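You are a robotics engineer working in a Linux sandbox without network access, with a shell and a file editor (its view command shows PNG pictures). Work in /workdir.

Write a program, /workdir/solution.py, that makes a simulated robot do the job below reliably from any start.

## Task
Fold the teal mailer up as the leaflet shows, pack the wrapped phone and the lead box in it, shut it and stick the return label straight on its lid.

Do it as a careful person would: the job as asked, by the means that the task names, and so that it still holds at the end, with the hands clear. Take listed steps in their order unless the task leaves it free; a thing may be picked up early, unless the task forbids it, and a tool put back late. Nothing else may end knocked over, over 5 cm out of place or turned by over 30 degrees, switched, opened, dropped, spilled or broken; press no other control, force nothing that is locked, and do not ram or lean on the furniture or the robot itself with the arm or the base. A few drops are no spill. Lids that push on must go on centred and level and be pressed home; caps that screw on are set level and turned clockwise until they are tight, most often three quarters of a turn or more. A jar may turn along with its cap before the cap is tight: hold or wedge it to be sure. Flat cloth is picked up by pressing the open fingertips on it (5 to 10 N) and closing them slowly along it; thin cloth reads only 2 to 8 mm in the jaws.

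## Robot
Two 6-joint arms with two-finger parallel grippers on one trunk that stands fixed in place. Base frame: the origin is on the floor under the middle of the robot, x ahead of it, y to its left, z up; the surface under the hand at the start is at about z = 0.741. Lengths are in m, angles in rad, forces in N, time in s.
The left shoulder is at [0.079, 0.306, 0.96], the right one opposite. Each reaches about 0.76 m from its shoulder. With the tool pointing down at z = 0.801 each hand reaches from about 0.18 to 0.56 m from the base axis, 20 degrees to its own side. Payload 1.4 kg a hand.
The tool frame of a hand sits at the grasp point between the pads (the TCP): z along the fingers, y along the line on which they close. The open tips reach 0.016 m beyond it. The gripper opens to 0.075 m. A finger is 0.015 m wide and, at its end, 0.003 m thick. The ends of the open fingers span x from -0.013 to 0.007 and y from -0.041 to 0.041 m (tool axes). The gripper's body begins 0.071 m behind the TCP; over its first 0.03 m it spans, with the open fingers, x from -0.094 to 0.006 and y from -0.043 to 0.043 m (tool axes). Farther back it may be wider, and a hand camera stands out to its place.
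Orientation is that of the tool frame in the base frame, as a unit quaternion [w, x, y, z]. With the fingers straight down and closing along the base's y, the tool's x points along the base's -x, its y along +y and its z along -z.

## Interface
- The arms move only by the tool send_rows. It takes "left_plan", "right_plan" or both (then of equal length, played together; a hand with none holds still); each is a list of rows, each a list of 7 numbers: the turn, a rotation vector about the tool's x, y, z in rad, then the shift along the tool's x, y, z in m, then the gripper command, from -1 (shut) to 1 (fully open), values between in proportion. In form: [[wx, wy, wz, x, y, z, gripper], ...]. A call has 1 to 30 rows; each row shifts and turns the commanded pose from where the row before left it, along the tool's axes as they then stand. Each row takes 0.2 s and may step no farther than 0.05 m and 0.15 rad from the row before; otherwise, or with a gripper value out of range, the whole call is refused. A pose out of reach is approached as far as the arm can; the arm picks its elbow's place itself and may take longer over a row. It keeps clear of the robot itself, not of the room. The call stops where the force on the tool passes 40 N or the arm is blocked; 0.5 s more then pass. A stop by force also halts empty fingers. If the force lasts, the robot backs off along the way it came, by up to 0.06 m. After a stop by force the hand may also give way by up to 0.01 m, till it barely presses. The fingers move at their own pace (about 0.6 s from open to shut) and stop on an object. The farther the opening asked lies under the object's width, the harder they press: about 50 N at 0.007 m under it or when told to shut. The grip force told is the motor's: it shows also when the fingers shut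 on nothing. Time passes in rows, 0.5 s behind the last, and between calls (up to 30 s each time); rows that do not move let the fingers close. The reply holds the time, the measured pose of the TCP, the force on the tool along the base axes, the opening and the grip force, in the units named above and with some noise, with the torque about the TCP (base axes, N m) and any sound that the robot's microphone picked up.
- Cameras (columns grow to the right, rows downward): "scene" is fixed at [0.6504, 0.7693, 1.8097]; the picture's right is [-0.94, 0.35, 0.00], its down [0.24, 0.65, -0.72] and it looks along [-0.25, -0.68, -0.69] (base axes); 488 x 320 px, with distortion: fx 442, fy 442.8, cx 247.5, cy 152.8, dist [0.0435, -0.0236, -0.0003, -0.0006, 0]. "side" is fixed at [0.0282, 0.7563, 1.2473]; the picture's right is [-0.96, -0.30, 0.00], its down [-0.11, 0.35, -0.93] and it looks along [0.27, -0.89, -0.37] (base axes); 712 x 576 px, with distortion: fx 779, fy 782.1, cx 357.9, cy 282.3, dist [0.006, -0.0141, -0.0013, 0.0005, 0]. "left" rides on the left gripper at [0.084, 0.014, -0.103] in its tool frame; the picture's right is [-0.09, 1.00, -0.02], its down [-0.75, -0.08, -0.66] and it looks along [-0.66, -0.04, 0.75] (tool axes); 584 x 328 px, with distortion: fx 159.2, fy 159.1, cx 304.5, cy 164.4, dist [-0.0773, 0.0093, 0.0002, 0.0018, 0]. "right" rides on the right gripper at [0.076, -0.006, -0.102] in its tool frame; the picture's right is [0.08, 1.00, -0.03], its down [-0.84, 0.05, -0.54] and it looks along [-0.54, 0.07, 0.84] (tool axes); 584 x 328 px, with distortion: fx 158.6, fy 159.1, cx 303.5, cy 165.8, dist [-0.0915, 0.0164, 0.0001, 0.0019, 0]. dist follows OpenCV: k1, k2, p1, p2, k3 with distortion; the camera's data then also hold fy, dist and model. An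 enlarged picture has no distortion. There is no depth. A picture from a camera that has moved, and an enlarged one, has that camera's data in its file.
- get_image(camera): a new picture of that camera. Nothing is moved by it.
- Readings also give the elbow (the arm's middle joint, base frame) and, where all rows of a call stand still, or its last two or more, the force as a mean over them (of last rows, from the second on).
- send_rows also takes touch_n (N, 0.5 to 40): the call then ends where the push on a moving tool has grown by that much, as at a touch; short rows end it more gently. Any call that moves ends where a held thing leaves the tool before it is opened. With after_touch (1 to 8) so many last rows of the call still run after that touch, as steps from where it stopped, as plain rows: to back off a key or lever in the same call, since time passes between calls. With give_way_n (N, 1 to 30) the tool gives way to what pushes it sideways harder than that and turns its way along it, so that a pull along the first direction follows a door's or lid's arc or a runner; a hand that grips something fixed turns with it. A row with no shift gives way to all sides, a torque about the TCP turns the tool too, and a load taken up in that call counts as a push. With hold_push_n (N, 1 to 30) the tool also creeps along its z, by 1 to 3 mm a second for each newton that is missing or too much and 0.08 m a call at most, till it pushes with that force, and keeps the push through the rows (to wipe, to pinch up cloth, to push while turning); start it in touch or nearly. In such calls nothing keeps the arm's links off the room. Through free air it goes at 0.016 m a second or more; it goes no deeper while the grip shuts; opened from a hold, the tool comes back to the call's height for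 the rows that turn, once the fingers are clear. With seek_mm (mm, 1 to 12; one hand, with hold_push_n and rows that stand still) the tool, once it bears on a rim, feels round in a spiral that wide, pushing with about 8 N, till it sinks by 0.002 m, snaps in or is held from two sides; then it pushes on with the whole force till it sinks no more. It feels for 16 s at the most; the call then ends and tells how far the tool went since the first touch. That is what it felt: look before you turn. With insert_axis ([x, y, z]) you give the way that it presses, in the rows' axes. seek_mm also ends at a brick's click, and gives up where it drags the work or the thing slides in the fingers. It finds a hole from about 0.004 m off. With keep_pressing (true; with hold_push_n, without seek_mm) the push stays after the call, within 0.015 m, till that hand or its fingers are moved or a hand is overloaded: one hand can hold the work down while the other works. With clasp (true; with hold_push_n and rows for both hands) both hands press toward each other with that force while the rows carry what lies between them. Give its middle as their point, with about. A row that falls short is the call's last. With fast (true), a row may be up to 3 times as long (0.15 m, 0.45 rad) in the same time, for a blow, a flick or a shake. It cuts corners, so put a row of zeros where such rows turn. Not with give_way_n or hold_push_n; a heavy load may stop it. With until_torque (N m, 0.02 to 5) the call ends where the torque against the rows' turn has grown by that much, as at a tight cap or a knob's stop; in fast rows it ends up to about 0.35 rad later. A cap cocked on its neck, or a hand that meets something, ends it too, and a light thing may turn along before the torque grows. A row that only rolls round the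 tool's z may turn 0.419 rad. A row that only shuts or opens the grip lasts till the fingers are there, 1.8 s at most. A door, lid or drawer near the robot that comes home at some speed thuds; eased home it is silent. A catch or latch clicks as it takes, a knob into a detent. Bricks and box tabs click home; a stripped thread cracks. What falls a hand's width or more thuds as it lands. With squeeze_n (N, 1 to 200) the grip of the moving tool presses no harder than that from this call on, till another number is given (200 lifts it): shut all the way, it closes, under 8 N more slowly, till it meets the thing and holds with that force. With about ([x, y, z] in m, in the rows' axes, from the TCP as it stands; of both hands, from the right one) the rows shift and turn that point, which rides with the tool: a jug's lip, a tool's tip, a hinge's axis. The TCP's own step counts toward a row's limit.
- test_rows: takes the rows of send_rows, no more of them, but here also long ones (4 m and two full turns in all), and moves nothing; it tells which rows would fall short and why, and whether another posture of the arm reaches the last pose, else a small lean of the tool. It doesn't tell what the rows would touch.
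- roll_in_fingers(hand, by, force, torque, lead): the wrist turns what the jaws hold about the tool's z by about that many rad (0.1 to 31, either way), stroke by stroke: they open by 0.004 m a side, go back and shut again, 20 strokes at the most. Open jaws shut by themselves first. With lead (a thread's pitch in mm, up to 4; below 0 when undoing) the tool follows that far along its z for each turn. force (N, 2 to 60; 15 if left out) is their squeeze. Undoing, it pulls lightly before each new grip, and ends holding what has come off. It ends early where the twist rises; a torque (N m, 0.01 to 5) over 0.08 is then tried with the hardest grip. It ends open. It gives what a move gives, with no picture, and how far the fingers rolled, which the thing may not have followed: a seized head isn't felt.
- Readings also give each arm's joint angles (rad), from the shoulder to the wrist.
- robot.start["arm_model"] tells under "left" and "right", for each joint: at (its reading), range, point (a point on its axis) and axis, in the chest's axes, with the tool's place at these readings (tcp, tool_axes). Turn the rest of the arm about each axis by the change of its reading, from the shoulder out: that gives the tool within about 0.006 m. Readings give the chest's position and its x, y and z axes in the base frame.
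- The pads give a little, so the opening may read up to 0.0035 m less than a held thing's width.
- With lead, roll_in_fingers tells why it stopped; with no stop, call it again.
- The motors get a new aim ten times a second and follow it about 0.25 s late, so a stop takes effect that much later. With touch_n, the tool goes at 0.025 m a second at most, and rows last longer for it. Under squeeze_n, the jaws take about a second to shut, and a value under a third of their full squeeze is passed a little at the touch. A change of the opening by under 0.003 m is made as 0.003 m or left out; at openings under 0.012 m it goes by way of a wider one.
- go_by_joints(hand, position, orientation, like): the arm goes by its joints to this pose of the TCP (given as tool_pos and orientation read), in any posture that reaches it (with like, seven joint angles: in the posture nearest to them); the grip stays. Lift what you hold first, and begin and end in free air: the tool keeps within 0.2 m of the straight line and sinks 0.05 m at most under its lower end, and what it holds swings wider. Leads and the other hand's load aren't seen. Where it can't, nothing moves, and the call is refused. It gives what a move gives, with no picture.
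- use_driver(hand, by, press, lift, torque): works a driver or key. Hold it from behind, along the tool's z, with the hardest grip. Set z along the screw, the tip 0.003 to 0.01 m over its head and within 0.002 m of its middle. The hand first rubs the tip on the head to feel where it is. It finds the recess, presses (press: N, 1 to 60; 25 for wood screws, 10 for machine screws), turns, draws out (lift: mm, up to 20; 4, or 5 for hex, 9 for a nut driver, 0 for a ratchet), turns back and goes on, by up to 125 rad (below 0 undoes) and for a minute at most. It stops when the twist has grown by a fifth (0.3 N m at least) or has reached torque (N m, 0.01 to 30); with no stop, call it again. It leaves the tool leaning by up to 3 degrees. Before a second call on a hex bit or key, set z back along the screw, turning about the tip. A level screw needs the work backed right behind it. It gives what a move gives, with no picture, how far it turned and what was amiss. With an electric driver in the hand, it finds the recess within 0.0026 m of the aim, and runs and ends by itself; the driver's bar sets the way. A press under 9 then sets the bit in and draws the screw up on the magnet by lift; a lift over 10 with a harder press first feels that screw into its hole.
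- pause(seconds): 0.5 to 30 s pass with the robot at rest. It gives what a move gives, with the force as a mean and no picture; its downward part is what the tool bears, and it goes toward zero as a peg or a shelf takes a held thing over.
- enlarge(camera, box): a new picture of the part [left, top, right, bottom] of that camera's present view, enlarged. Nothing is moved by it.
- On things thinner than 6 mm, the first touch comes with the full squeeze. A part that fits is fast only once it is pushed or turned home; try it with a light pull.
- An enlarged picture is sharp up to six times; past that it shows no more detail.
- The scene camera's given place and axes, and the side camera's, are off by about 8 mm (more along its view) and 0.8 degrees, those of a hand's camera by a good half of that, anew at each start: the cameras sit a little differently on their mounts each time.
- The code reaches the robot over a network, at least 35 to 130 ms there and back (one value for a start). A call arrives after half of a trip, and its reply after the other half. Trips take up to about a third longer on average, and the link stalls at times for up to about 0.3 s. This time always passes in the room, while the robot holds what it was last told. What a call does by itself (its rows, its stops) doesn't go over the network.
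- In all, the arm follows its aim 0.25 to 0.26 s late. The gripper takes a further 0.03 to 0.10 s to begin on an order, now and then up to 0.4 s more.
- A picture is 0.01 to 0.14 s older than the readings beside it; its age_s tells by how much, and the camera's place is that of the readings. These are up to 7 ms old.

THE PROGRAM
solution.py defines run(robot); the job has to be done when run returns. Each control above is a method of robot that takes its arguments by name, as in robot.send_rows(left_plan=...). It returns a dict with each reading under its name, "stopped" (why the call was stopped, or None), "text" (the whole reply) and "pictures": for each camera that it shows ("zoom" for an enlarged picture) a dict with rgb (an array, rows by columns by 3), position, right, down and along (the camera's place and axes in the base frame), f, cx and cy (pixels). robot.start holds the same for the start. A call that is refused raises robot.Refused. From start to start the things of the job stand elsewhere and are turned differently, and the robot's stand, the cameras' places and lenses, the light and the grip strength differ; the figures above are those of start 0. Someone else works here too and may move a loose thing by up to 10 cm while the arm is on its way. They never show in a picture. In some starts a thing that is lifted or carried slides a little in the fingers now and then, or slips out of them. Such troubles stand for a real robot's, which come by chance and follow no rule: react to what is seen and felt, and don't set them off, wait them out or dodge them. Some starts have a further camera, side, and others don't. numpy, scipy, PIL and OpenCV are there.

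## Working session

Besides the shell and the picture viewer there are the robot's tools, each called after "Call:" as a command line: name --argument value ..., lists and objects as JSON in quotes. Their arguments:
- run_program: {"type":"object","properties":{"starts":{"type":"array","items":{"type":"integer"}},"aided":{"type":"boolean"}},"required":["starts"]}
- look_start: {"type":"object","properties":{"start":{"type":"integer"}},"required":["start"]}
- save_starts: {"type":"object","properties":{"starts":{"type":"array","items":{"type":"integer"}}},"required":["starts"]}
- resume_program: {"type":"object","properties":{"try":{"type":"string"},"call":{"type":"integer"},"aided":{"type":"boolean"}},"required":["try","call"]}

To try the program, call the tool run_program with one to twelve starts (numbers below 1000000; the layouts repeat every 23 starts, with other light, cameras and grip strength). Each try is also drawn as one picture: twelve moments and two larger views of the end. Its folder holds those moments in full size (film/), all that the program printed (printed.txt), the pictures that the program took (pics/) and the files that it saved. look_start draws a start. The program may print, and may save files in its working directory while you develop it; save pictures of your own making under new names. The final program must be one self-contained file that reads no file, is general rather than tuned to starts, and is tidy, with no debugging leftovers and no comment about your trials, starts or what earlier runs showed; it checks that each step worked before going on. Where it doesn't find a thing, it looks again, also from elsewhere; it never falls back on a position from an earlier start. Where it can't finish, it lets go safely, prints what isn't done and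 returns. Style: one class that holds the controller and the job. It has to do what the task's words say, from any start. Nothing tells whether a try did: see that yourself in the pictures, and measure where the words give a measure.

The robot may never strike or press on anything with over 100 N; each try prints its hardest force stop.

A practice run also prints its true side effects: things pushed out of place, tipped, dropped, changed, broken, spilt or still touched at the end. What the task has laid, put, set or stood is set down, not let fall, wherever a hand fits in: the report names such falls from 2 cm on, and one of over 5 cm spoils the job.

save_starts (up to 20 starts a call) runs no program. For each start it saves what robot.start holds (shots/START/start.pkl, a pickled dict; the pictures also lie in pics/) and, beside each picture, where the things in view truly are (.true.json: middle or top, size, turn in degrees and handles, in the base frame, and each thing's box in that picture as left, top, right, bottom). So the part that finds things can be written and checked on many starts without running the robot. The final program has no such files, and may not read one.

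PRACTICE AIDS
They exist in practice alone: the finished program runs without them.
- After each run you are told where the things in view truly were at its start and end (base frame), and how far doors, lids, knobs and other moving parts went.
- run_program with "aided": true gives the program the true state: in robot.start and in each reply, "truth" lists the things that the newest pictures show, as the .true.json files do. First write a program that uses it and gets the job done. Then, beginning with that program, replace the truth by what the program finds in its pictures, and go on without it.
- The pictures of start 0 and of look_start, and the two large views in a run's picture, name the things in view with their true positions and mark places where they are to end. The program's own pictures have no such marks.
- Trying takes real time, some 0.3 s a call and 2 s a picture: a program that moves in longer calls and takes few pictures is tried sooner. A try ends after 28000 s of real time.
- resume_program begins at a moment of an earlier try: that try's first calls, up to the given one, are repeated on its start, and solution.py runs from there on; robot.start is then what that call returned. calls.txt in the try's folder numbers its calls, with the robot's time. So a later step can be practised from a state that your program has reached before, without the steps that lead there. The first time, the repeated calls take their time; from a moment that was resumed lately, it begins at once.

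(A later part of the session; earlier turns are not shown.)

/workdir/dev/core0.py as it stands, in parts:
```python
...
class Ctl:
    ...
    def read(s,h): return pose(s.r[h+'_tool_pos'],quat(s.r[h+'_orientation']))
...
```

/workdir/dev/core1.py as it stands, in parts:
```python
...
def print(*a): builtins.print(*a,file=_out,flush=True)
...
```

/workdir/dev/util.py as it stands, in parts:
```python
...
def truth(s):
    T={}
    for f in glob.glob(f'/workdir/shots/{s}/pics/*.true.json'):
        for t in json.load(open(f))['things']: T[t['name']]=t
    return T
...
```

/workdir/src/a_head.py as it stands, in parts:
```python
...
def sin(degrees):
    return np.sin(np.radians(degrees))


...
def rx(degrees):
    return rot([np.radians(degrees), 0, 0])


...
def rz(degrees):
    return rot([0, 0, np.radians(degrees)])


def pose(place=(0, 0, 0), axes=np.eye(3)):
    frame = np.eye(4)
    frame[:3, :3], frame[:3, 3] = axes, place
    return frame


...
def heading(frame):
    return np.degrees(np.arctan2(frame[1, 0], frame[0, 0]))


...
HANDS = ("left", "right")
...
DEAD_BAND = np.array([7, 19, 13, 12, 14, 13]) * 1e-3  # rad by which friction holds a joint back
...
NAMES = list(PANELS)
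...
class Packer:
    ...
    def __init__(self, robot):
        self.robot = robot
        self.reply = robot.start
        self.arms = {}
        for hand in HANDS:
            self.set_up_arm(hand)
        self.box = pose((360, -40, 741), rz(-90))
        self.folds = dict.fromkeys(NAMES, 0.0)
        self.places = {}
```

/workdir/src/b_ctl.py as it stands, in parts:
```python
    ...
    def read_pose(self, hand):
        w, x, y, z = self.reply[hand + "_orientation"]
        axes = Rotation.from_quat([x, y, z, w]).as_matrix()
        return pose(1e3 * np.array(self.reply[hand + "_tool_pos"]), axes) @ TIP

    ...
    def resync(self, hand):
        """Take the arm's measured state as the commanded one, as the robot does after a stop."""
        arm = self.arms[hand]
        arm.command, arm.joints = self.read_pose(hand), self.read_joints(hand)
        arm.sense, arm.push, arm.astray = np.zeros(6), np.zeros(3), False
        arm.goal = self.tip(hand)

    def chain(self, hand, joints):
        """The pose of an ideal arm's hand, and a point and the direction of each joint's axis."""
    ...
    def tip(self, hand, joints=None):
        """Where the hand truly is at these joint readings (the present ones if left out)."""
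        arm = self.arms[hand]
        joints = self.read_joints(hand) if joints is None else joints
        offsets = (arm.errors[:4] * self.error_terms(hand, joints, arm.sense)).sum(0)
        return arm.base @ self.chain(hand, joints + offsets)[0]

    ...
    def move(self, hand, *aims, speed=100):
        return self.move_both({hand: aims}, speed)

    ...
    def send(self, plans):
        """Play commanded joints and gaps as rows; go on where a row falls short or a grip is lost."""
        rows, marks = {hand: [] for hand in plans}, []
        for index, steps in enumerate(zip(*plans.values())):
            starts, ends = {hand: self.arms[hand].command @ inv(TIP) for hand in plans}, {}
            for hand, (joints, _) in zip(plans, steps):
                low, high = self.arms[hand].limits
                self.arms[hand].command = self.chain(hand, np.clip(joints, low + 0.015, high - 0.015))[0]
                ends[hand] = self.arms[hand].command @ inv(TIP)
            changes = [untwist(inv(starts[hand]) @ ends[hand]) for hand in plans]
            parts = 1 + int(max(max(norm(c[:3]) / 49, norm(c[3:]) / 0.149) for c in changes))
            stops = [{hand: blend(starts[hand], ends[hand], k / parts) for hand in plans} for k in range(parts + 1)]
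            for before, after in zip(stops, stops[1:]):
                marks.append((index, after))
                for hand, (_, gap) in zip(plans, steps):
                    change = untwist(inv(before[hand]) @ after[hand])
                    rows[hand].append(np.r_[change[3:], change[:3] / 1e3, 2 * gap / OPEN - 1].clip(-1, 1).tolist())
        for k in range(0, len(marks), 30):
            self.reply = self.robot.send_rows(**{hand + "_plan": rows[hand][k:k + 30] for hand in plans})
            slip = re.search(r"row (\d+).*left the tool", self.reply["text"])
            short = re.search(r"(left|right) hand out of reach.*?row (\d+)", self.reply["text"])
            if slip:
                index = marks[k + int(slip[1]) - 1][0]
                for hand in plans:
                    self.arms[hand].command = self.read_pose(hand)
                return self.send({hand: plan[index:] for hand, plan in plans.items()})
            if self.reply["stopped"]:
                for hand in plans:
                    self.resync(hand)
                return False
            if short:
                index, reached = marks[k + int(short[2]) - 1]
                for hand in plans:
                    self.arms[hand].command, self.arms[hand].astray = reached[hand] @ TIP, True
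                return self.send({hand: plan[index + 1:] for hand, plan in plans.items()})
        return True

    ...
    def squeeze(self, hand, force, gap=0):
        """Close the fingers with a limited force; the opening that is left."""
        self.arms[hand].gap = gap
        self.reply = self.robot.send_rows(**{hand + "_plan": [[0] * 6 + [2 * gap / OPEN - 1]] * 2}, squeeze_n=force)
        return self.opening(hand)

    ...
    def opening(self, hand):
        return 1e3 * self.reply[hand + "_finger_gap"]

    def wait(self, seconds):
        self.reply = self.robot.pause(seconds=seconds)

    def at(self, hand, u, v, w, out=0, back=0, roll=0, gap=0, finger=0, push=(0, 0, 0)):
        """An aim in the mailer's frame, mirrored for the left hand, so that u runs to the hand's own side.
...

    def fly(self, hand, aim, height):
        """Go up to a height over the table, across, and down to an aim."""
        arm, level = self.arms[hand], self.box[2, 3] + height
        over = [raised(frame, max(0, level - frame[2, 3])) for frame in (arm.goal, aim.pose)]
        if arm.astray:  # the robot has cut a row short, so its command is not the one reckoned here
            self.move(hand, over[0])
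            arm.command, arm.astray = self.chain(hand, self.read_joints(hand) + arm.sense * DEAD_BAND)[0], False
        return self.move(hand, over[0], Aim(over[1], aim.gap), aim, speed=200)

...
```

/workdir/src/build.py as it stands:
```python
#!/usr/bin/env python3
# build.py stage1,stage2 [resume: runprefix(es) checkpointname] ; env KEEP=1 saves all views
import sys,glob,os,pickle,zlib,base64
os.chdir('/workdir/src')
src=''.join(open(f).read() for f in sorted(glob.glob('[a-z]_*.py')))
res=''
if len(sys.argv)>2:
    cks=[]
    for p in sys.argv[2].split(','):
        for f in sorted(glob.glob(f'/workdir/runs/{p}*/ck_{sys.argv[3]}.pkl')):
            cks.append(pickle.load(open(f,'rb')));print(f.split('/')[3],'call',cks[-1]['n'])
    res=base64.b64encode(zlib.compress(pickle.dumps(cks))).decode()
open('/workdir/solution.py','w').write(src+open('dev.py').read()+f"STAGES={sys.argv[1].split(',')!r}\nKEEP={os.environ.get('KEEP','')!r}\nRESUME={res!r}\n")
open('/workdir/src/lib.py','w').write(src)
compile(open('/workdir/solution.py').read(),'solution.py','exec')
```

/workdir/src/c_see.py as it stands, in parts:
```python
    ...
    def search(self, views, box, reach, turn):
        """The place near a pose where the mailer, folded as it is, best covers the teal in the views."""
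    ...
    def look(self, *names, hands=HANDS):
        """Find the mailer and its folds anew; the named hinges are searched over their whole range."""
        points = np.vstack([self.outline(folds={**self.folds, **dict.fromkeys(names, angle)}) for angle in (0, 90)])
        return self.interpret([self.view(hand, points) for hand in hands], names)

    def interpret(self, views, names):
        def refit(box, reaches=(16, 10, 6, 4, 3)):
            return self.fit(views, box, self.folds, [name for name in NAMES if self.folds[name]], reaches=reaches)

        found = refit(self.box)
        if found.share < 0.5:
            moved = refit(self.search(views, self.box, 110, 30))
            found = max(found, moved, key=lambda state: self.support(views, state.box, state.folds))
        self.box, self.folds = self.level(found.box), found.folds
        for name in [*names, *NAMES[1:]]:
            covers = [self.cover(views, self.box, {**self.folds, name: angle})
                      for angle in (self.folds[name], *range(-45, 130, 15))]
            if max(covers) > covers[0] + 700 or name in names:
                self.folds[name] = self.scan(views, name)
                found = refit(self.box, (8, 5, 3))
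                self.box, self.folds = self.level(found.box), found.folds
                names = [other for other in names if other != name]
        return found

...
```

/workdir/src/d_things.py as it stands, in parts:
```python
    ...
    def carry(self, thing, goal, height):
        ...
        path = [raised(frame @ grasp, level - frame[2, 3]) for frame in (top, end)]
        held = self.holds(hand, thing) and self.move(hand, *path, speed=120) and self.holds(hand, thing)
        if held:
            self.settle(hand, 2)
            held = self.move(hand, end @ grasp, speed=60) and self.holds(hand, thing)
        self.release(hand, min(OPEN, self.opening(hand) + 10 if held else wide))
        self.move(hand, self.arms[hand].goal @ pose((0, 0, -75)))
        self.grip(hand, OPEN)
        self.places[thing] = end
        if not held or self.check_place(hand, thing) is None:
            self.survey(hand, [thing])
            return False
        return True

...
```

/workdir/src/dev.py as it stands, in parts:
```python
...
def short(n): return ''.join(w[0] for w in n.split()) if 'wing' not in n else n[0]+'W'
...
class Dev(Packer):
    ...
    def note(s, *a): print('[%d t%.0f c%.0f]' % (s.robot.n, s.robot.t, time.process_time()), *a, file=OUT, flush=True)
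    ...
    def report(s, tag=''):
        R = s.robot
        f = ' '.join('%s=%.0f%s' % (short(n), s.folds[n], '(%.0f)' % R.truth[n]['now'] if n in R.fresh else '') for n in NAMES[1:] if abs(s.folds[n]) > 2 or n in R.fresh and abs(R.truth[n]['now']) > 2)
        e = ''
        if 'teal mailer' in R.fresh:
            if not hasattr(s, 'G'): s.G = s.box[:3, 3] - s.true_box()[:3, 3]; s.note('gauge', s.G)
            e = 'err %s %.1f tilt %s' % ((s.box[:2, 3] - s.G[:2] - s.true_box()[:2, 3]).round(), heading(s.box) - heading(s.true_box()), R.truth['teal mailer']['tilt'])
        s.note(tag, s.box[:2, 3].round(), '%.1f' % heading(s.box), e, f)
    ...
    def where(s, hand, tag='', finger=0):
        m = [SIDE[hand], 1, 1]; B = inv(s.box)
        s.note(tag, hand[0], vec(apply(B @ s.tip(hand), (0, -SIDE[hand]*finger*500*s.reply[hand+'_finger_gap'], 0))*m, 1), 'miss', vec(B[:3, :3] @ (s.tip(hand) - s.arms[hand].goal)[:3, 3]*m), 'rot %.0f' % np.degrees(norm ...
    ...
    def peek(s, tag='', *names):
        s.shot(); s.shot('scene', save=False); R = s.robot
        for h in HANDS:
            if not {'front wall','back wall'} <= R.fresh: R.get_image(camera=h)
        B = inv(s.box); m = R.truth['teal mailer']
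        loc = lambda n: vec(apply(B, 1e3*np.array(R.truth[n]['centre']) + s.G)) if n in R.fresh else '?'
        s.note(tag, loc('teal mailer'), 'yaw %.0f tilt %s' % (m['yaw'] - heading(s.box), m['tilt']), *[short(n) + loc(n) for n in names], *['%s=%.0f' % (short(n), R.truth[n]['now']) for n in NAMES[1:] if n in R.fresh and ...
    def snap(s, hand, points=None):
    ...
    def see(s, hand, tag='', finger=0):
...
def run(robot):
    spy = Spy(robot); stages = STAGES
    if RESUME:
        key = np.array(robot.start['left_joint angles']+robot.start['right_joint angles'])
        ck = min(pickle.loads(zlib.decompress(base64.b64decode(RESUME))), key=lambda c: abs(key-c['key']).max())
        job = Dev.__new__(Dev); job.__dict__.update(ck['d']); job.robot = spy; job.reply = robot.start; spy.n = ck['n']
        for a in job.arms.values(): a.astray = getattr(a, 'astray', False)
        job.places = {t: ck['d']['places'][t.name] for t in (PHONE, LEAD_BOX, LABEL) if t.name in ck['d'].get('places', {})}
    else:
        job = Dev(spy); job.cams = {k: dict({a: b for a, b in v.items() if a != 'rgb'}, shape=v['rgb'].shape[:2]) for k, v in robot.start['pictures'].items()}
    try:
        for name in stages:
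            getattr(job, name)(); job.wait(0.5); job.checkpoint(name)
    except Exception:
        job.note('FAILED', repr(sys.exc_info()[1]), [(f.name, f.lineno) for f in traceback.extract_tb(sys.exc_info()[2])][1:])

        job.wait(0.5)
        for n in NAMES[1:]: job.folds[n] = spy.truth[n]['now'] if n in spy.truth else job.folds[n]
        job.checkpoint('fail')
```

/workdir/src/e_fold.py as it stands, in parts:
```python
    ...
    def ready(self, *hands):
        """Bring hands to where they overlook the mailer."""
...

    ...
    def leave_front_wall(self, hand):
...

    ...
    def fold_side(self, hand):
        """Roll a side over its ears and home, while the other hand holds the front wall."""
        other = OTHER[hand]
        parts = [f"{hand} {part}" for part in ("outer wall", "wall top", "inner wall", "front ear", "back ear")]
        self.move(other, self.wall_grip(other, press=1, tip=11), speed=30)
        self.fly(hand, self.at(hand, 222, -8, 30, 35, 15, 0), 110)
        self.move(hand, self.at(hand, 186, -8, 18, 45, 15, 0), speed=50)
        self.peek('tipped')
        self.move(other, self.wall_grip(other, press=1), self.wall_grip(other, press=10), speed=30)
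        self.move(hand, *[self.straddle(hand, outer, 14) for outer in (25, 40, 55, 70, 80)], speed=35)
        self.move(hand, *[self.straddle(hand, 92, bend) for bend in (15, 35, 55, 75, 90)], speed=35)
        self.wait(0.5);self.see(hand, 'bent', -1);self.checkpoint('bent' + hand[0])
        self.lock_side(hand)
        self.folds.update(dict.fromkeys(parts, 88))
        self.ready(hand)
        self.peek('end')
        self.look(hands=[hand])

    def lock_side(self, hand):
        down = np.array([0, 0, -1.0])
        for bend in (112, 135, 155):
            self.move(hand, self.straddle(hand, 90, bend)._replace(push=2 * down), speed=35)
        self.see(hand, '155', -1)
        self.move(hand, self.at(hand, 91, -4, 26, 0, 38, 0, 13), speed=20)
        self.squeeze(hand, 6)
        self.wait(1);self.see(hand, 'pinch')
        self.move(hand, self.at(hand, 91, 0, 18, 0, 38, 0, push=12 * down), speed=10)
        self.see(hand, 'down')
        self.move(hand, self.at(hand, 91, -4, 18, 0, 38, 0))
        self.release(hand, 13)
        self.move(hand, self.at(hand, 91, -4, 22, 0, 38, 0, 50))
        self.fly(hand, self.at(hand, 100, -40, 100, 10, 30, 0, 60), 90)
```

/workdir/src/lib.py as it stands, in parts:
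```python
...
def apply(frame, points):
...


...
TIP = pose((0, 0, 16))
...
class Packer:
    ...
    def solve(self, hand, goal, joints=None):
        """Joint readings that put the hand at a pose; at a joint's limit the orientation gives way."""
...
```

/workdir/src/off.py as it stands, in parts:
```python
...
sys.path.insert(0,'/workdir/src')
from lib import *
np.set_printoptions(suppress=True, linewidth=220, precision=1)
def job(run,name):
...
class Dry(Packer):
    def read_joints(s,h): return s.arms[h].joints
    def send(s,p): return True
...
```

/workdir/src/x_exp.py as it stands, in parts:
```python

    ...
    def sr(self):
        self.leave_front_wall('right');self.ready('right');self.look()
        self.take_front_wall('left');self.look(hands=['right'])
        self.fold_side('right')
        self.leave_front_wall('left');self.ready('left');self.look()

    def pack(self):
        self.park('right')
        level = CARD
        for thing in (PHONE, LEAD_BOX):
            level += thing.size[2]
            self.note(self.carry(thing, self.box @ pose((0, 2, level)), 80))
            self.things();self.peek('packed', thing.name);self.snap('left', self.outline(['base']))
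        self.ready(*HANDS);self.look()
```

```bash
cd /workdir; grep '!!' runs/074_start14/out.txt | tail -8; python3 - <<'E'
import numpy as np,glob
np.set_printoptions(suppress=True,linewidth=200,precision=2)
a=np.loadtxt('runs/074_start14/lag.txt')
for r in a[a[:,0]==1][-8:]: print(r[1].round(),r[2:8],(r[8:14]-r[2:8]).round(2))
a=np.loadtxt('runs/076_start14/lag.txt')
for r in a[a[:,0]==-1][:10]: print(r[1].round(),r[2:8],(r[8:14]-r[2:8]).round(2))
E
grep -l go_by_joints dev/*.py; tail -22 runs/074_start14/out.txt | cut -c1-170 | grep -v '^\[... t... c..\]  ('
```

```text
  !! call 292 t510 ['left_plan'] STOP stopped in row 4 (left hand): the held thing left the tool
  !! call 300 t517 ['left_plan']  heard: click, click
0.0 [ 0.28  0.77  2.26 -0.63  0.9   0.8 ] [ 0.    0.02  0.   -0.01  0.    0.  ]
0.0 [ 0.15  0.58  2.31 -0.41  0.81  0.67] [ 0.    0.01 -0.    0.    0.01  0.  ]
0.0 [0.46 0.18 1.99 0.68 1.42 0.42] [ 0.    0.01 -0.01  0.01  0.   -0.  ]
0.0 [ 0.76  0.78  1.55  0.69  1.44 -0.72] [ 0.    0.01 -0.01  0.01  0.    0.  ]
0.0 [ 0.76  0.83  1.55  0.64  1.43 -0.72] [-0.    0.01 -0.01  0.01  0.   -0.01]
8.0 [ 0.76  0.83  1.55  0.63  1.43 -0.72] [ 0.    0.   -0.01  0.01  0.    0.  ]
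1.0 [ 0.69  0.73  1.75  0.41  1.28 -0.76] [ 0.    0.   -0.01  0.02 -0.    0.  ]
10.0 [ 0.76  0.84  1.54  0.64  1.43 -0.73] [-0.    0.01 -0.02  0.03  0.01  0.  ]
0.0 [ 0.5   0.6   1.88  0.59  1.39 -1.17] [ 0.   -0.    0.01  0.    0.01  0.01]
0.0 [ 0.49  0.65  1.89  0.53  1.39 -1.17] [-0.    0.    0.01 -0.    0.01 -0.  ]
8.0 [ 0.49  0.66  1.88  0.53  1.39 -1.17] [-0.   -0.01  0.    0.01 -0.    0.  ]
1.0 [ 0.4   0.59  2.    0.42  1.2  -1.25] [-0.   -0.01 -0.    0.01 -0.   -0.  ]
10.0 [ 0.49  0.65  1.9   0.52  1.39 -1.18] [-0.01 -0.   -0.    0.01  0.01  0.  ]
0.0 [ 0.49  0.65  1.9   0.52  1.39 -1.18] [-0.01  0.   -0.01  0.02  0.02  0.01]
0.0 [ 0.49  0.48  1.8   0.79  1.39 -1.18] [-0.    0.01 -0.01  0.    0.02 -0.01]
0.0 [ 0.04  0.18  2.    0.78  1.29 -0.17] [ 0.   -0.    0.   -0.01 -0.    0.  ]
0.0 [-0.11  0.45  1.91  0.81  1.55 -1.78] [-0.    0.    0.01 -0.    0.01 -0.01]
0.0 [-0.13  0.54  1.96  0.67  1.55 -1.78] [-0.    0.    0.    0.    0.01 -0.01]
[258 t460 c16] over 148 l (58.4,-31.6,10.4) miss (2,-1,-2) rot 1 F (1,3,-2) gap 0.0 fw=88 bw=73 lfe=152 lbe=89 rfe=88 rbe=80
[262 t466 c17] look 231 0.53 [440.  56.] -92.6 err [1. 1.] 0.4 tilt 0 fw=87(88) bw=73(73) lfe=85(88) lbe=89 lW=37 rfe=94(88) rbe=120(80) rwt=-5(1) riw=7(1)
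[263 t468 c17] == checkpoint el call 263
[267 t479 c17] nudge l (72.0,54.3,43.8) miss (2,7,-3) rot 2 F (1,7,-2) gap 0.0 fw=92 bw=92 lfe=88 lbe=89 lW=19 rfe=88 rbe=80
[270 t485 c17] look 214 0.49 [439.  57.] -92.1 err [1. 1.] -0.1 tilt 0 fw=87(88) bw=85(84) l=-3(-1) lfe=85(88) lbe=89 lW=57(19) rfe=92(88) rbe=125(80) rwt=-5(1) riw=6(1)
[271 t486 c17] == checkpoint right_back_wall call 271
[278 t492 c17] tipped (3,-1,17) yaw 0 tilt 11 fw=89 lfe=88 lbe=89 rfe=87 rbe=80 row=11
[286 t503 c17] bent l (45.9,-7.0,61.0) miss (-0,1,1) rot 1 F (1,1,3) gap 55.1 
[286 t503 c17] == checkpoint bentl call 286
[291 t508 c17] 155 l (66.1,-9.6,22.4) miss (-2,-1,-1) rot 1 F (1,-3,2) gap 26.5 
  !! call 292 t510 ['left_plan'] STOP stopped in row 4 (left hand): the held thing left the tool
[299 t514 c17] pinch l (86.8,-7.2,23.4) miss (-4,-3,-3) rot 1 F (-1,-2,1) gap 6.2 
  !! call 300 t517 ['left_plan']  heard: click, click
[302 t517 c17] down l (86.5,-9.1,7.8) miss (-5,-9,-10) rot 3 F (-2,-0,9) gap 6.5 
[309 t524 c18] end (0,3,0) yaw 0 tilt 0 fw=88 bw=87 lfe=90 lwt=88 rfe=87 rbe=80
[310 t524 c18] look 211 0.44 [443.  56.] -92.4 err [ 1. -0.] -0.4 tilt 0 fw=86(88) bw=86(87) lfe=83(90) lbe=83 lW=56 low=90 lwt=93(88) liw=93 rfe=92(87) rbe=129(80) rwt=-
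[310 t524 c18] FAILED RuntimeError('lost') [('sl', 1273), ('fold_side', 1240), ('look', 717), ('interpret', 1343)]
[311 t526 c18] == checkpoint fail call 311
```

```bash
cd /workdir/src; python3 - <<'E'
def rep(f,a,b,n=1):
    s=open(f).read();assert s.count(a)>=1,(f,a);open(f,'w').write(s.replace(a,b) if n==0 else s.replace(a,b,n))
open('../dev/rep.py','w').write('''def rep(f,a,b,n=1):
    f='/workdir/src/'+f;s=open(f).read();assert s.count(a)>=1,(f,a);open(f,'w').write(s.replace(a,b) if n==0 else s.replace(a,b,n))
def setdef(f,name,text):
    import re
    f='/workdir/src/'+f;s=open(f).read();m=re.search(r'^    def %s\\(.*?(?=^    def |^    @|^    # ---|\\Z)'%name,s,re.S|re.M)
    text=text.strip('\\n')+'\\n'
    open(f,'w').write(s[:m.start()]+text+('\\n' if m.end()<len(s) else '')+s[m.end():] if m else s.rstrip('\\n')+'\\n\\n'+text)
''')
E
cp ../dev/rep.py rep.py; sed -i 's/^from lib import \*/from lib import *\nfrom rep import */' off.py
python3 - <<'E'
from rep import *
rep('b_ctl.py','''        arm.command, arm.joints = self.read_pose(hand), self.read_joints(hand)
''','''        arm.command, arm.joints, arm.sent = self.read_pose(hand), self.read_joints(hand), self.read_joints(hand)
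''')
rep('b_ctl.py','''                self.arms[hand].command = self.chain(hand, np.clip(joints, low + 0.015, high - 0.015))[0]
''','''                self.arms[hand].sent = np.clip(joints, low + 0.015, high - 0.015)
                self.arms[hand].command = self.chain(hand, self.arms[hand].sent)[0]
''')
rep('b_ctl.py','''                index = marks[k + int(slip[1]) - 1][0]
                for hand in plans:
                    self.arms[hand].command = self.read_pose(hand)
                return self.send({hand: plan[index:] for hand, plan in plans.items()})
            if self.reply["stopped"]:
                for hand in plans:
''','''                index, rest = marks[k + int(slip[1]) - 1][0], {}
                for hand, arm in self.arms.items():
                    arm.command = self.read_pose(hand)
                    rest[hand] = plans.get(hand, [(arm.sent, arm.gap)] * (marks[-1][0] + 1))[index:]
                return self.send(rest)
            if self.reply["stopped"]:
                for hand in HANDS:
''')
rep('b_ctl.py','''        if arm.astray:  # the robot has cut a row short, so its command is not the one reckoned here
            self.move(hand, over[0])
''','''        if not np.allclose(over[0], arm.goal) or arm.push.any():
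            self.move(hand, over[0], speed=200)
        if arm.astray or norm((self.tip(hand) - arm.goal)[:3, 3]) > 12:  # the robot's command is not the one reckoned
            self.note('astray', hand, arm.astray, (self.tip(hand) - arm.goal)[:3, 3])
''')
rep('dev.py',"a.astray = getattr(a, 'astray', False)","a.sent = getattr(a, 'sent', a.joints + a.sense*DEAD_BAND)\n        job.locked = getattr(job, 'locked', set())")
rep('a_head.py',"        self.places = {}\n","        self.locked = set()\n        self.places = {}\n")
rep('c_see.py',"[name for name in NAMES if self.folds[name]], reaches","[name for name in free if self.folds[name]], reaches")
rep('c_see.py',"        found = refit(self.box)\n","        free = [name for name in NAMES[1:] if name not in self.locked]\n        found = refit(self.box)\n")
rep('c_see.py',"[*names, *NAMES[1:]]","[*names, *free]")
rep('e_fold.py',"        self.folds.update(dict.fromkeys(parts, 88))\n","        self.folds.update(dict.fromkeys(parts, 90))\n        self.locked.update(parts)\n")
rep('x_exp.py',"        self.leave_front_wall('right');self.ready('right');self.look()\n","""        parts=['left '+p for p in ("outer wall", "wall top", "inner wall", "front ear", "back ear")];self.locked.update(parts);self.folds.update(dict.fromkeys(parts,90))
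        self.leave_front_wall('right');self.ready('right');self.look()
""")
rep('x_exp.py',"self.box @ pose((0, 2, level)), 80","self.box @ pose((0, 4, level + thing.size[1] / 2 * sin(8)), rx(8)), 80")
rep('d_things.py',"        self.places[thing] = end\n","        self.places[thing] = pose(end[:3, 3], rz(heading(end)))\n")
E
./build.py sr,pack 074_start14,074_start3 sl
```

```text
074_start14 call 311
074_start3 call 313
```

Call:
resume_program --try "074_start14" --call 311 --aided true

```text
start 14: the program ran to its end; ended at 670 s after 105 calls; force stops 0; side effects: none; picture: runs/077_start14/film.png
truly, at the start (base frame, m): teal mailer middle [0.36, -0.04, 0.737], turned -100.0 degrees; wrapped phone middle [0.601, 0.161, 0.744], turned -140.0 degrees; teal mailer inside top [0.364, -0.041, 0.738], turned -100.0 degrees; lead box middle [0.392, 0.243, 0.745], turned -154.0 degrees; return label middle [0.521, -0.296, 0.811], turned -110.0 degrees; teal mailer left front ear middle [0.297, 0.085, 0.737], turned to -0.0 degrees (shut 90.0, open 0.0); teal mailer right outer wall middle [0.339, -0.159, 0.737], turned to -0.0 degrees (shut 90.0, open 0.0); teal mailer right front ear middle [0.258, -0.137, 0.737], turned to -0.0 degrees (shut 90.0, open 0.0); teal mailer left wall top middle [0.386, 0.109, 0.737], turned to 0.0 degrees (shut 90.0, open 0.0); teal mailer right wall top middle [0.334, -0.189, 0.737], turned to 0.0 degrees (shut 90.0, open 0.0); teal mailer left outer wall middle [0.381, 0.078, 0.737], turned to -0.0 degrees (shut 90.0, open 0.0); teal mailer left inner wall middle [0.391, 0.139, 0.737], turned to 0.0 degrees (shut 90.0, open 0.0); teal mailer front wall middle [0.277, -0.026, 0.737], turned to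 0.0 degrees (shut 90.0, open 0.0); teal mailer right inner wall middle [0.329, -0.22, 0.737], turned to 0.0 degrees (shut 90.0, open 0.0); teal mailer right back ear middle [0.423, -0.166, 0.737], turned to 0.0 degrees (shut 90.0, open 0.0); teal mailer back wall middle [0.444, -0.055, 0.737], turned to -0.0 degrees (shut 90.0, open 0.0)
truly, at the end (base frame, m): teal mailer middle [0.441, 0.073, 0.737], turned -94.0 degrees; wrapped phone middle [0.443, 0.073, 0.746], turned 89.0 degrees; teal mailer inside top [0.445, 0.073, 0.738], turned -94.0 degrees; lead box middle [0.44, 0.072, 0.764], turned -92.0 degrees; return label middle [0.521, -0.296, 0.811], turned -110.0 degrees; teal mailer right inner wall middle [0.433, -0.029, 0.801], turned to 41.0 degrees (shut 90.0, open 0.0); teal mailer right wall top middle [0.431, -0.054, 0.783], turned to 56.7 degrees (shut 90.0, open 0.0); teal mailer left wall top middle [0.447, 0.162, 0.795], turned to 87.6 degrees (shut 90.0, open 0.0); teal mailer right front ear middle [0.402, -0.014, 0.765], turned to 87.6 degrees (shut 90.0, open 0.0); teal mailer right lid wing middle [0.496, -0.035, 0.851], turned to -0.9 degrees (shut 90.0, open 0.0); teal mailer left lid wing middle [0.504, 0.172, 0.851], turned to 17.8 degrees (shut 90.0, open 0.0); teal mailer right outer wall middle [0.433, -0.036, 0.759], turned to 49.9 degrees (shut 90.0, open 0.0); teal mailer left outer wall middle [0.447, 0.164, 0.766], turned to 89.5 degrees (shut 90.0, open 0.0); teal mailer left inner wall middle [0.447, 0.159, 0.766], turned to 91.7 degrees (shut 90.0, open 0.0); teal mailer right back ear middle [0.467, -0.019, 0.765], turned to 85.1 degrees (shut 90.0, open 0.0); teal mailer left back ear middle [0.48, 0.159, 0.765], turned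 to 89.5 degrees (shut 90.0, open 0.0)
truly, parts that move: teal mailer left front ear turns from 90 (shut) to 0 (open) degrees: -0 at the start, -0 to 89.5 on the way, 89.5 at the end; teal mailer right outer wall turns from 90 (shut) to 0 (open) degrees: -0 at the start, -0 to 90.4 on the way, 49.9 at the end; teal mailer right front ear turns from 90 (shut) to 0 (open) degrees: -0 at the start, -0 to 90 on the way, 87.6 at the end; teal mailer left wall top turns from 90 (shut) to 0 (open) degrees: 0 at the start, 0 to 87.7 on the way, 87.6 at the end; teal mailer right wall top turns from 90 (shut) to 0 (open) degrees: 0 at the start, 0 to 101.8 on the way, 56.7 at the end; teal mailer left outer wall turns from 90 (shut) to 0 (open) degrees: -0 at the start, -0 to 89.5 on the way, 89.5 at the end; teal mailer left inner wall turns from 90 (shut) to 0 (open) degrees: 0 at the start, 0 to 91.7 on the way, 91.7 at the end; teal mailer front wall turns from 90 (shut) to 0 (open) degrees: 0 at the start, 0 to 89.4 on the way, 87.8 at the end
```

```bash
cd /workdir; rm -f view/a.png; dev/L 60 5 300 | cut -c1-170
```

```text
# 077_start14
[315 t532 c0] astray right False [13.2  3.5 29.1]
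[318 t535 c1] look 510 0.61 [445.  60.] -92.0 err [1. 1.] 0.0 tilt 0 fw=86 bw=87 tf=-3 lfe=90(90) lbe=90(90) lW=21(20) low=90(90) lwt=90(88) liw=90(92) rfe=83(87) rbe=80(
[325 t546 c1] look 188 0.44 [445.  61.] -92.5 err [-0.  1.] -0.5 tilt 0 fw=87(89) bw=87(87) tf=-10 lfe=90 lbe=90(90) lW=23(20) low=90(90) lwt=90(88) liw=90(92) rfe=76(87)
[330 t552 c1] tipped (-2,-1,17) yaw -1 tilt 11 fw=89 bw=87 lfe=90 lbe=90 low=90 lwt=88 liw=92 rfe=87 rbe=80
[338 t563 c1]  (-6,-0,0) yaw 0 tilt 0 fw=89 bw=87 lfe=90 lbe=90 low=90 lwt=88 liw=92 rfe=90 rbe=90 row=90 rwt=71 riw=12
[338 t563 c1] bent r (37.6,-6.4,69.7) miss (-9,2,10) rot 2 F (2,-2,2) gap 55.1
[338 t563 c1] == checkpoint bentr call 338
[343 t567 c1]  (-6,-0,0) yaw 0 tilt 0 fw=89 bw=87 lfe=90 lbe=90 low=90 lwt=88 liw=92 rfe=90 rbe=90 row=90 rwt=102 riw=50
[343 t567 c1] 155 r (59.0,-10.7,26.2) miss (-9,-3,3) rot 2 F (3,-1,1) gap 26.8
[348 t572 c1]  (-5,-0,0) yaw 0 tilt 1 fw=89 bw=87 lfe=90 lbe=90 low=90 lwt=88 liw=92 rfe=90 rbe=90 row=89 rwt=96 riw=70
[348 t572 c1] pinch r (77.8,-10.4,25.6) miss (-13,-6,-0) rot 3 F (1,-2,1) gap 15.6
[351 t574 c1]  (-5,-0,0) yaw 0 tilt 0 fw=89 bw=87 lfe=90 lbe=90 low=90 lwt=88 liw=92 rfe=90 rbe=90 row=89 rwt=96 riw=70
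[351 t574 c1] down r (79.2,-11.1,21.4) miss (-12,-11,3) rot 3 F (2,-6,17) gap 15.9
[359 t583 c1] end (-5,-0,0) yaw 0 tilt 0 fw=89 bw=87 lfe=90 lbe=90 lW=20 low=90 lwt=88 liw=92 rfe=88 rwt=57 riw=41
[360 t583 c1] look 87 0.21 [445.  63.] -92.4 err [ 0. -2.] -0.4 tilt 0 fw=88(89) bw=81(87) l=-3(-0) tf=-8 lfe=90(90) lbe=90(90) lW=23(20) low=90(90) lwt=90(88) liw=90(92)
[360 t583 c1] ?? MISREAD
[367 t592 c2] look 344 0.41 [444.  67.] -92.3 err [-0.  2.] -0.3 tilt 0 fw=90 bw=85 l=3 tf=-3 lfe=90(90) lbe=90(90) lW=23(20) low=90(90) lwt=90(88) liw=90(92) rfe=90(88) 
[367 t592 c2] ?? MISREAD
[368 t594 c2] == checkpoint sr call 368
[377 t609 c2] grasp wrapped phone [  0.    0.  -12.    3.1   0.    0. ] 58.0
[388 t628 c2] True
[388 t628 c2] things wrap (446,67) -91 err (-1,-2) 0 lead (306,372) -90 err (0,1) 1
[390 t628 c2] packed (-2,0,0) yaw -2 tilt 0 wp(-2,2,9) fw=88 bw=87 lfe=90 lbe=90 lW=18 low=90 lwt=88 liw=92 rfe=88 rbe=85 riw=41
[399 t645 c3] grasp lead box [  0.    0.  -15.    0.    3.1   0. ] 40.300000000000004
[408 t662 c3] True
[408 t662 c3] things wrap (446,67) -91 err (-1,-2) 0 lead (443,67) 87 err (-0,-1) -1
[410 t662 c3] packed (-2,0,0) yaw -2 tilt 0 lb(-1,-1,27) fw=88 bw=87 lW=18 low=90 lwt=88 liw=92 rfe=88 rbe=85 riw=41
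[415 t669 c3] look 341 0.41 [443.  71.] -94.8 err [-2.  1.] -0.8 tilt 0 fw=89 bw=84 l=2 tf=-3 lfe=90(90) lbe=90(90) lW=22(18) low=90(90) lwt=90(88) liw=90(92) rfe=90(88) 
[415 t669 c3] ?? MISREAD
[416 t670 c3] == checkpoint pack call 416
```

View /workdir/view/a.png

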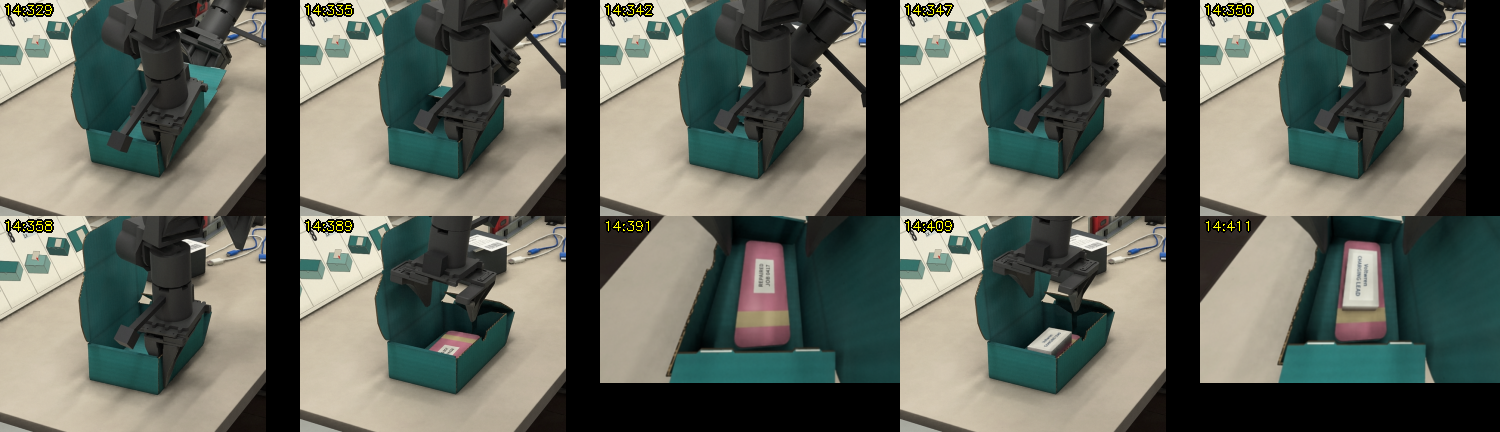

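```bash
cd /workdir/src; python3 - <<'E'
from rep import *
rep('b_ctl.py','''            arm.command, arm.astray = self.chain(hand, self.read_joints(hand) + arm.sense * DEAD_BAND)[0], False
''','''            self.recommand(hand)
''')
rep('b_ctl.py','''    def fly(self''','''    def recommand(self, hand):
        """Make the robot's commanded pose the one reckoned here again."""
        arm = self.arms[hand]
        tool = arm.command @ inv(TIP)
        try:
            self.reply = self.robot.go_by_joints(
                hand=hand, position=(tool[:3, 3] / 1e3).tolist(), like=np.insert(arm.sent, 2, 0).tolist(),
                orientation=np.roll(Rotation.from_matrix(tool[:3, :3]).as_quat(), 1).tolist())
            self.note(self.reply['text'][:300]);self.where(hand, 'recommand')
        except self.robot.Refused as why:
            self.note('refused', why)
            arm.command = self.chain(hand, self.read_joints(hand) + arm.sense * DEAD_BAND)[0]
        arm.astray = False

    def fly(self''')
rep('e_fold.py','''        self.wait(1);self.see(hand, 'pinch')
''','''        self.wait(1);self.see(hand, 'pinch')
        for k in range(6):
            if self.opening(hand) < 8: break
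            if k % 2: self.squeeze(hand, 6 + 6 * k); self.wait(1)
            else: self.move(hand, self.at(hand, 91, -4, 28, 14, 38, 0), self.at(hand, 91, -4, 26, 0, 38, 0), speed=20)
            self.see(hand, 'again')
''')
rep('dev.py',"*['%s=%.0f' % (short(n), R.truth[n]['now']) for n in NAMES[1:] if n in R.fresh and abs(R.truth[n]['now']) > 2])","*['%s=%.0f' % (short(n), R.truth[n]['now']) for n in NAMES[1:] if n in R.fresh and abs(R.truth[n]['now']) > 2 and (n not in s.locked or abs(R.truth[n]['now'] - 90) > 4)])")
rep('dev.py',"for n in NAMES[1:] if abs(s.folds[n]) > 2 or n in R.fresh and abs(R.truth[n]['now']) > 2)","for n in NAMES[1:] if n not in s.locked and (abs(s.folds[n]) > 2 or n in R.fresh and abs(R.truth[n]['now']) > 2))")
E
./build.py sr,pack 074_start14,074_start3 sl
```

```text
074_start14 call 311
074_start3 call 313
```

Call:
resume_program --try "074_start14" --call 311 --aided true

```text
start 14: the program ran to its end; ended at 676 s after 110 calls; force stops 0; side effects: none; picture: runs/078_start14/film.png
truly, at the start (base frame, m): teal mailer middle [0.36, -0.04, 0.737], turned -100.0 degrees; wrapped phone middle [0.601, 0.161, 0.744], turned -140.0 degrees; teal mailer inside top [0.364, -0.041, 0.738], turned -100.0 degrees; lead box middle [0.392, 0.243, 0.745], turned -154.0 degrees; return label middle [0.521, -0.296, 0.811], turned -110.0 degrees; teal mailer left front ear middle [0.297, 0.085, 0.737], turned to -0.0 degrees (shut 90.0, open 0.0); teal mailer right outer wall middle [0.339, -0.159, 0.737], turned to -0.0 degrees (shut 90.0, open 0.0); teal mailer right front ear middle [0.258, -0.137, 0.737], turned to -0.0 degrees (shut 90.0, open 0.0); teal mailer left wall top middle [0.386, 0.109, 0.737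], turned to 0.0 degrees (shut 90.0, open 0.0); teal mailer right wall top middle [0.334, -0.189, 0.737], turned to 0.0 degrees (shut 90.0, open 0.0); teal mailer left outer wall middle [0.381, 0.078, 0.737], turned to -0.0 degrees (shut 90.0, open 0.0); teal mailer left inner wall middle [0.391, 0.139, 0.737], turned to 0.0 degrees (shut 90.0, open 0.0); teal mailer front wall middle [0.277, -0.026, 0.737], turned to 0.0 degrees (shut 90.0, open 0.0); teal mailer right inner wall middle [0.329, -0.22, 0.737], turned to 0.0 degrees (shut 90.0, open 0.0); teal mailer right back ear middle [0.423, -0.166, 0.737], turned to 0.0 degrees (shut 90.0, open 0.0); teal mailer back wall middle [0.444, -0.055, 0.737], turned to -0.0 degrees (shut 90.0, open 0.0)
truly, at the end (base frame, m): teal mailer middle [0.442, 0.079, 0.737], turned -99.0 degrees; wrapped phone middle [0.444, 0.072, 0.746], turned 88.0 degrees; teal mailer inside top [0.446, 0.078, 0.738], turned -99.0 degrees; lead box middle [0.448, 0.066, 0.764], turned -92.0 degrees; return label middle [0.521, -0.296, 0.811], turned -110.0 degrees; teal mailer right wall top middle [0.428, -0.009, 0.795], turned to 89.4 degrees (shut 90.0, open 0.0); teal mailer left wall top middle [0.456, 0.166, 0.795], turned to 87.6 degrees (shut 90.0, open 0.0); teal mailer right lid wing middle [0.483, -0.034, 0.851], turned to -0.9 degrees (shut 90.0, open 0.0); teal mailer right front ear middle [0.397, -0.004, 0.764], turned to 89.5 degrees (shut 90.0, open 0.0); teal mailer left lid wing middle [0.51, 0.172, 0.851], turned to 17.5 degrees (shut 90.0, open 0.0); teal mailer right outer wall middle [0.427, -0.011, 0.766], turned to 89.6 degrees (shut 90.0, open 0.0); teal mailer left outer wall middle [0.457, 0.168, 0.766],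 turned to 89.5 degrees (shut 90.0, open 0.0); teal mailer right inner wall middle [0.428, -0.007, 0.766], turned to 91.0 degrees (shut 90.0, open 0.0); teal mailer left inner wall middle [0.456, 0.163, 0.766], turned to 91.7 degrees (shut 90.0, open 0.0); teal mailer right back ear middle [0.459, -0.014, 0.764], turned to 89.5 degrees (shut 90.0, open 0.0); teal mailer left back ear middle [0.488, 0.161, 0.764], turned to 89.5 degrees (shut 90.0, open 0.0)
truly, parts that move: teal mailer left front ear turns from 90 (shut) to 0 (open) degrees: -0 at the start, -0 to 89.5 on the way, 89.5 at the end; teal mailer right outer wall turns from 90 (shut) to 0 (open) degrees: -0 at the start, -0 to 90.4 on the way, 89.6 at the end; teal mailer right front ear turns from 90 (shut) to 0 (open) degrees: -0 at the start, -0 to 90 on the way, 89.5 at the end; teal mailer left wall top turns from 90 (shut) to 0 (open) degrees: 0 at the start, 0 to 87.7 on the way, 87.6 at the end; teal mailer right wall top turns from 90 (shut) to 0 (open) degrees: 0 at the start, 0 to 101.7 on the way, 89.4 at the end; teal mailer left outer wall turns from 90 (shut) to 0 (open) degrees: -0 at the start, -0 to 89.5 on the way, 89.5 at the end; teal mailer left inner wall turns from 90 (shut) to 0 (open) degrees: 0 at the start, 0 to 91.7 on the way, 91.7 at the end; teal mailer front wall turns from 90 (shut) to 0 (open) degrees: 0 at the start, 0 to 89.5 on the way, 89.3 at the end
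```

```bash
cd /workdir; rm -f view/a.png; dev/L 60 5 300 | cut -c1-170
```

```text
# 078_start14
[315 t532 c0] astray right False [13.2  3.5 29.1]
[316 t532 c0] time_s: 532.4
left_tool_pos: [0.3565, 0.2401, 0.8925]
left_orientation: [0.105, 0.124, 0.978, -0.134]
left_ft_force: [-2.9, 0.4, -0.1]
left_ft_torque: [0.02, -0.02, 0.05]
left_finger_gap: 0.0
left_grasp_force: 43.2
left_joint angles: [0.07, 0.15, 0.0, 2.019, 0.771, 1.292, -0.154]
left_elbow: [0.1191
[316 t532 c0] recommand r (64.2,-49.2,113.5) miss (-4,11,23) rot 3 F (1,-0,1) gap 24.4 fw=88 bw=87 lW=20 lwt=88 rfe=87 rbe=80
[319 t536 c1] look 519 0.62 [446.  60.] -92.0 err [1. 0.] -0.0 tilt 0 fw=86 bw=87 tf=-2 lW=20(20) rfe=82(87) rbe=80(80) rwt=2(1)
[328 t549 c1] look 185 0.43 [446.  61.] -92.2 err [0. 1.] -0.2 tilt 0 fw=87(89) bw=87(87) tf=-9 lW=22(20) rfe=76(87) rbe=79
[333 t555 c1] tipped (-1,-2,18) yaw -1 tilt 11 fw=89 bw=87 rfe=87 rbe=80
[341 t566 c1]  (-5,0,0) yaw 0 tilt 0 fw=89 bw=87 rfe=90 rbe=90 row=90 rwt=76 riw=12
[341 t566 c1] bent r (42.6,-4.5,65.1) miss (-4,4,5) rot 1 F (2,-2,2) gap 55.1
[341 t566 c1] == checkpoint bentr call 341
[346 t570 c1]  (-5,0,0) yaw 0 tilt 0 fw=89 bw=87 rfe=90 rbe=90 row=90 rwt=102 riw=58
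[346 t570 c1] 155 r (63.9,-9.8,22.1) miss (-5,-2,-1) rot 1 F (1,-3,1) gap 26.5
  !! call 347 t573 ['right_plan'] STOP stopped in row 4 (right hand): the held thing left the tool
[352 t577 c1]  (-4,0,0) yaw 0 tilt 1 fw=89 bw=87 rfe=90 rbe=90 row=90 rwt=78 riw=103
[352 t577 c1] pinch r (84.8,-8.2,22.6) miss (-6,-4,-3) rot 1 F (1,-1,0) gap 6.2
  !! call 353 t579 ['right_plan']  heard: click, click
[355 t579 c1]  (-4,0,0) yaw 0 tilt 0 fw=89 bw=89 rfe=90 rbe=90 row=90 rwt=89 riw=91
[355 t579 c1] down r (86.3,-9.8,7.6) miss (-5,-10,-10) rot 3 F (-1,-2,9) gap 6.8
[363 t588 c1] end (-3,0,0) yaw 0 tilt 0 fw=89 bw=89 lW=20
[364 t588 c2] look 160 0.38 [447.  67.] -91.8 err [1. 2.] 0.2 tilt 0 fw=87(89) bw=84(89) l=7(-0) tf=5 lW=25(20)
[371 t598 c2] look 503 0.61 [447.  66.] -92.1 err [0. 1.] -0.1 tilt 0 fw=88 bw=89 tf=-2 lW=21(20)
[372 t599 c2] == checkpoint sr call 372
[382 t615 c2] grasp wrapped phone [  0.    0.  -12.    3.1   0.    0. ] 58.0
  !! call 389 t630 ['left_plan']  the left forearm leant on something, up to 9 N
  !! call 390 t631 ['left_plan']  the left forearm leant on something, up to 6 N
[393 t634 c2] True
[393 t634 c2] things wrap (447,68) -92 err (-1,-1) -0 lead (306,372) -90 err (0,1) 1
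[395 t634 c2] packed (-10,-2,0) yaw -7 tilt 0 wp(-3,0,9) fw=89 bw=89 tf=17
[405 t651 c3] grasp lead box [  0.    0.  -15.    0.    3.1   0. ] 39.800000000000004
[413 t667 c3] True
[413 t667 c3] things wrap (447,68) -92 err (-1,-1) -0 lead (450,61) 88 err (-2,-1) -0
[415 t667 c3] packed (-10,-2,0) yaw -7 tilt 0 lb(3,5,27) fw=89 bw=89 tf=36
[420 t674 c3] look 508 0.62 [447.  74.] -99.5 err [ 1. -1.] -0.5 tilt 0 fw=88 bw=88 tf=35 lW=20(18)
[421 t676 c3] == checkpoint pack call 421
```

```bash
cd /workdir; python3 - <<'E'
import numpy as np
np.set_printoptions(suppress=True,linewidth=200,precision=3)
a=np.loadtxt('runs/078_start14/lag.txt')
for r in a[a[:,0]==1][[2,3,-2,-1]]: print(r[1].round(),r[2:8],(r[8:14]-r[2:8]).round(3))
E
ls runs/078_start14/film runs/078_start14/pics | tr '\n' ' ' | cut -c1-1500; sed -n 382,393p runs/078_start14/calls.txt | tr '\n' ';'
dev/T <<'E'
j=job('078','sr')
for roll in (90,-90):
  for out,back in ((0,8),(0,0),(20,8)):
    a=j.at('left',0,4,6,out,back,roll);q=j.solve('left',a.pose);f,p,ax=j.chain('left',q);print(roll,out,back,q.round(2),apply(inv(j.box),p[2:]).round().tolist(),(ax[4]@j.box[:3,:3]).round(2))
E
```

```text
0.0 [ 0.751  0.689  1.423  0.907  1.433 -0.733] [-0.011 -0.052 -0.03   0.015  0.007 -0.014]
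0.0 [0.454 0.202 1.965 0.687 1.416 0.411] [-0.002 -0.    -0.    -0.003 -0.004  0.004]
0.0 [-0.298  0.09   1.826  1.185  1.163 -0.218] [-0.007  0.004 -0.004  0.014  0.001 -0.005]
0.0 [0.473 0.236 1.926 0.693 1.419 0.42 ] [ 0.003  0.003  0.003 -0.005  0.005 -0.003]
runs/078_start14/film: 00_525s.png 01_525s.png 02_554s.png 03_554s.png 04_583s.png 05_583s.png 06_614s.png 07_614s.png 08_647s.png 09_647s.png 10_676s.png 11_676s.png  runs/078_start14/pics: 363_zoom.json 363_zoom.png 364_zoom.json 364_zoom.png 373_zoom.json 373_zoom.png 378_zoom.json 378_zoom.png 379_zoom.json 379_zoom.png 384_zoom.json 384_zoom.png 385_zoom.json 385_zoom.png 386_left.json 386_left.png 387_right.json 387_right.png 391_zoom.json 391_zoom.png 392_zoom.json 392_zoom.png 397_zoom.json 397_zoom.png 398_zoom.json 398_zoom.png 400_zoom.json 400_zoom.png 401_zoom.json 401_zoom.png 409_zoom.json 409_zoom.png 410_zoom.json 410_zoom.png 411_zoom.json 411_zoom.png 417_zoom.json 417_zoom.png 418_zoom.json 418_zoom.png 423_zoom.json 423_zoom.png 441_zoom.json 441_zoom.png 442_zoom.json 442_zoom.png 443_zoom.json 443_zoom.png 444_zoom.json 444_zoom.png 447_zoom.json 447_zoom.png 462_zoom.json 462_zoom.png 463_zoom.json 463_zoom.png 464_zoom.json 464_zoom.png 465_zoom.json 465_zoom.png 468_zoom.json 468_zoom.png 469_zoom.json 469_zoom.png 
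382 614.7 s pause;383 621.4 s send_rows;384 623.8 s send_rows;385 624.8 s send_rows;386 625.8 s send_rows;387 626.8 s send_rows;388 627.8 s send_rows;389 630.0 s send_rows;390 631.1 s send_rows;391 632.8 s send_rows;392 633.9 s send_rows;393 634.0 s enlarge;90 0 8 [ 0.6  0.9  1.4  0.7  1.6 -1. ] [[-91.0, -204.0, 385.0], [34.0, -22.0, 263.0], [59.0, 16.0, 193.0], [38.0, -13.0, 154.0]] [0.6 0.8 0.1]
90 0 0 [ 0.6  1.   1.2  1.   1.5 -1.1] [[-88.0, -187.0, 360.0], [38.0, 11.0, 265.0], [58.0, 42.0, 190.0], [37.0, 7.0, 156.0]] [ 0.5  0.8 -0. ]
90 20 8 [ 0.5  0.8  1.7  0.4  1.3 -1.1] [[-128.0, -214.0, 415.0], [-36.0, -34.0, 263.0], [-10.0, 17.0, 202.0], [-14.0, -13.0, 159.0]] [0.4 0.9 0.3]
-90 0 8 [0.5 0.8 1.7 0.6 1.6 1.9] [[-136.0, -207.0, 413.0], [-54.0, -24.0, 261.0], [-34.0, 19.0, 191.0], [-50.0, -14.0, 152.0]] [0.4 0.9 0.1]
-90 0 0 [0.4 0.9 1.5 0.8 1.5 1.9] [[-134.0, -189.0, 394.0], [-50.0, 10.0, 264.0], [-36.0, 44.0, 189.0], [-50.0, 6.0, 154.0]] [ 0.4  0.9 -0. ]
-90 20 8 [0.3 0.8 1.9 0.3 1.2 1.9] [[-163.0, -200.0, 416.0], [-114.0, -33.0, 233.0], [-98.0, 19.0, 169.0], [-97.0, -14.0, 128.0]] [0.3 0.9 0.2]
```

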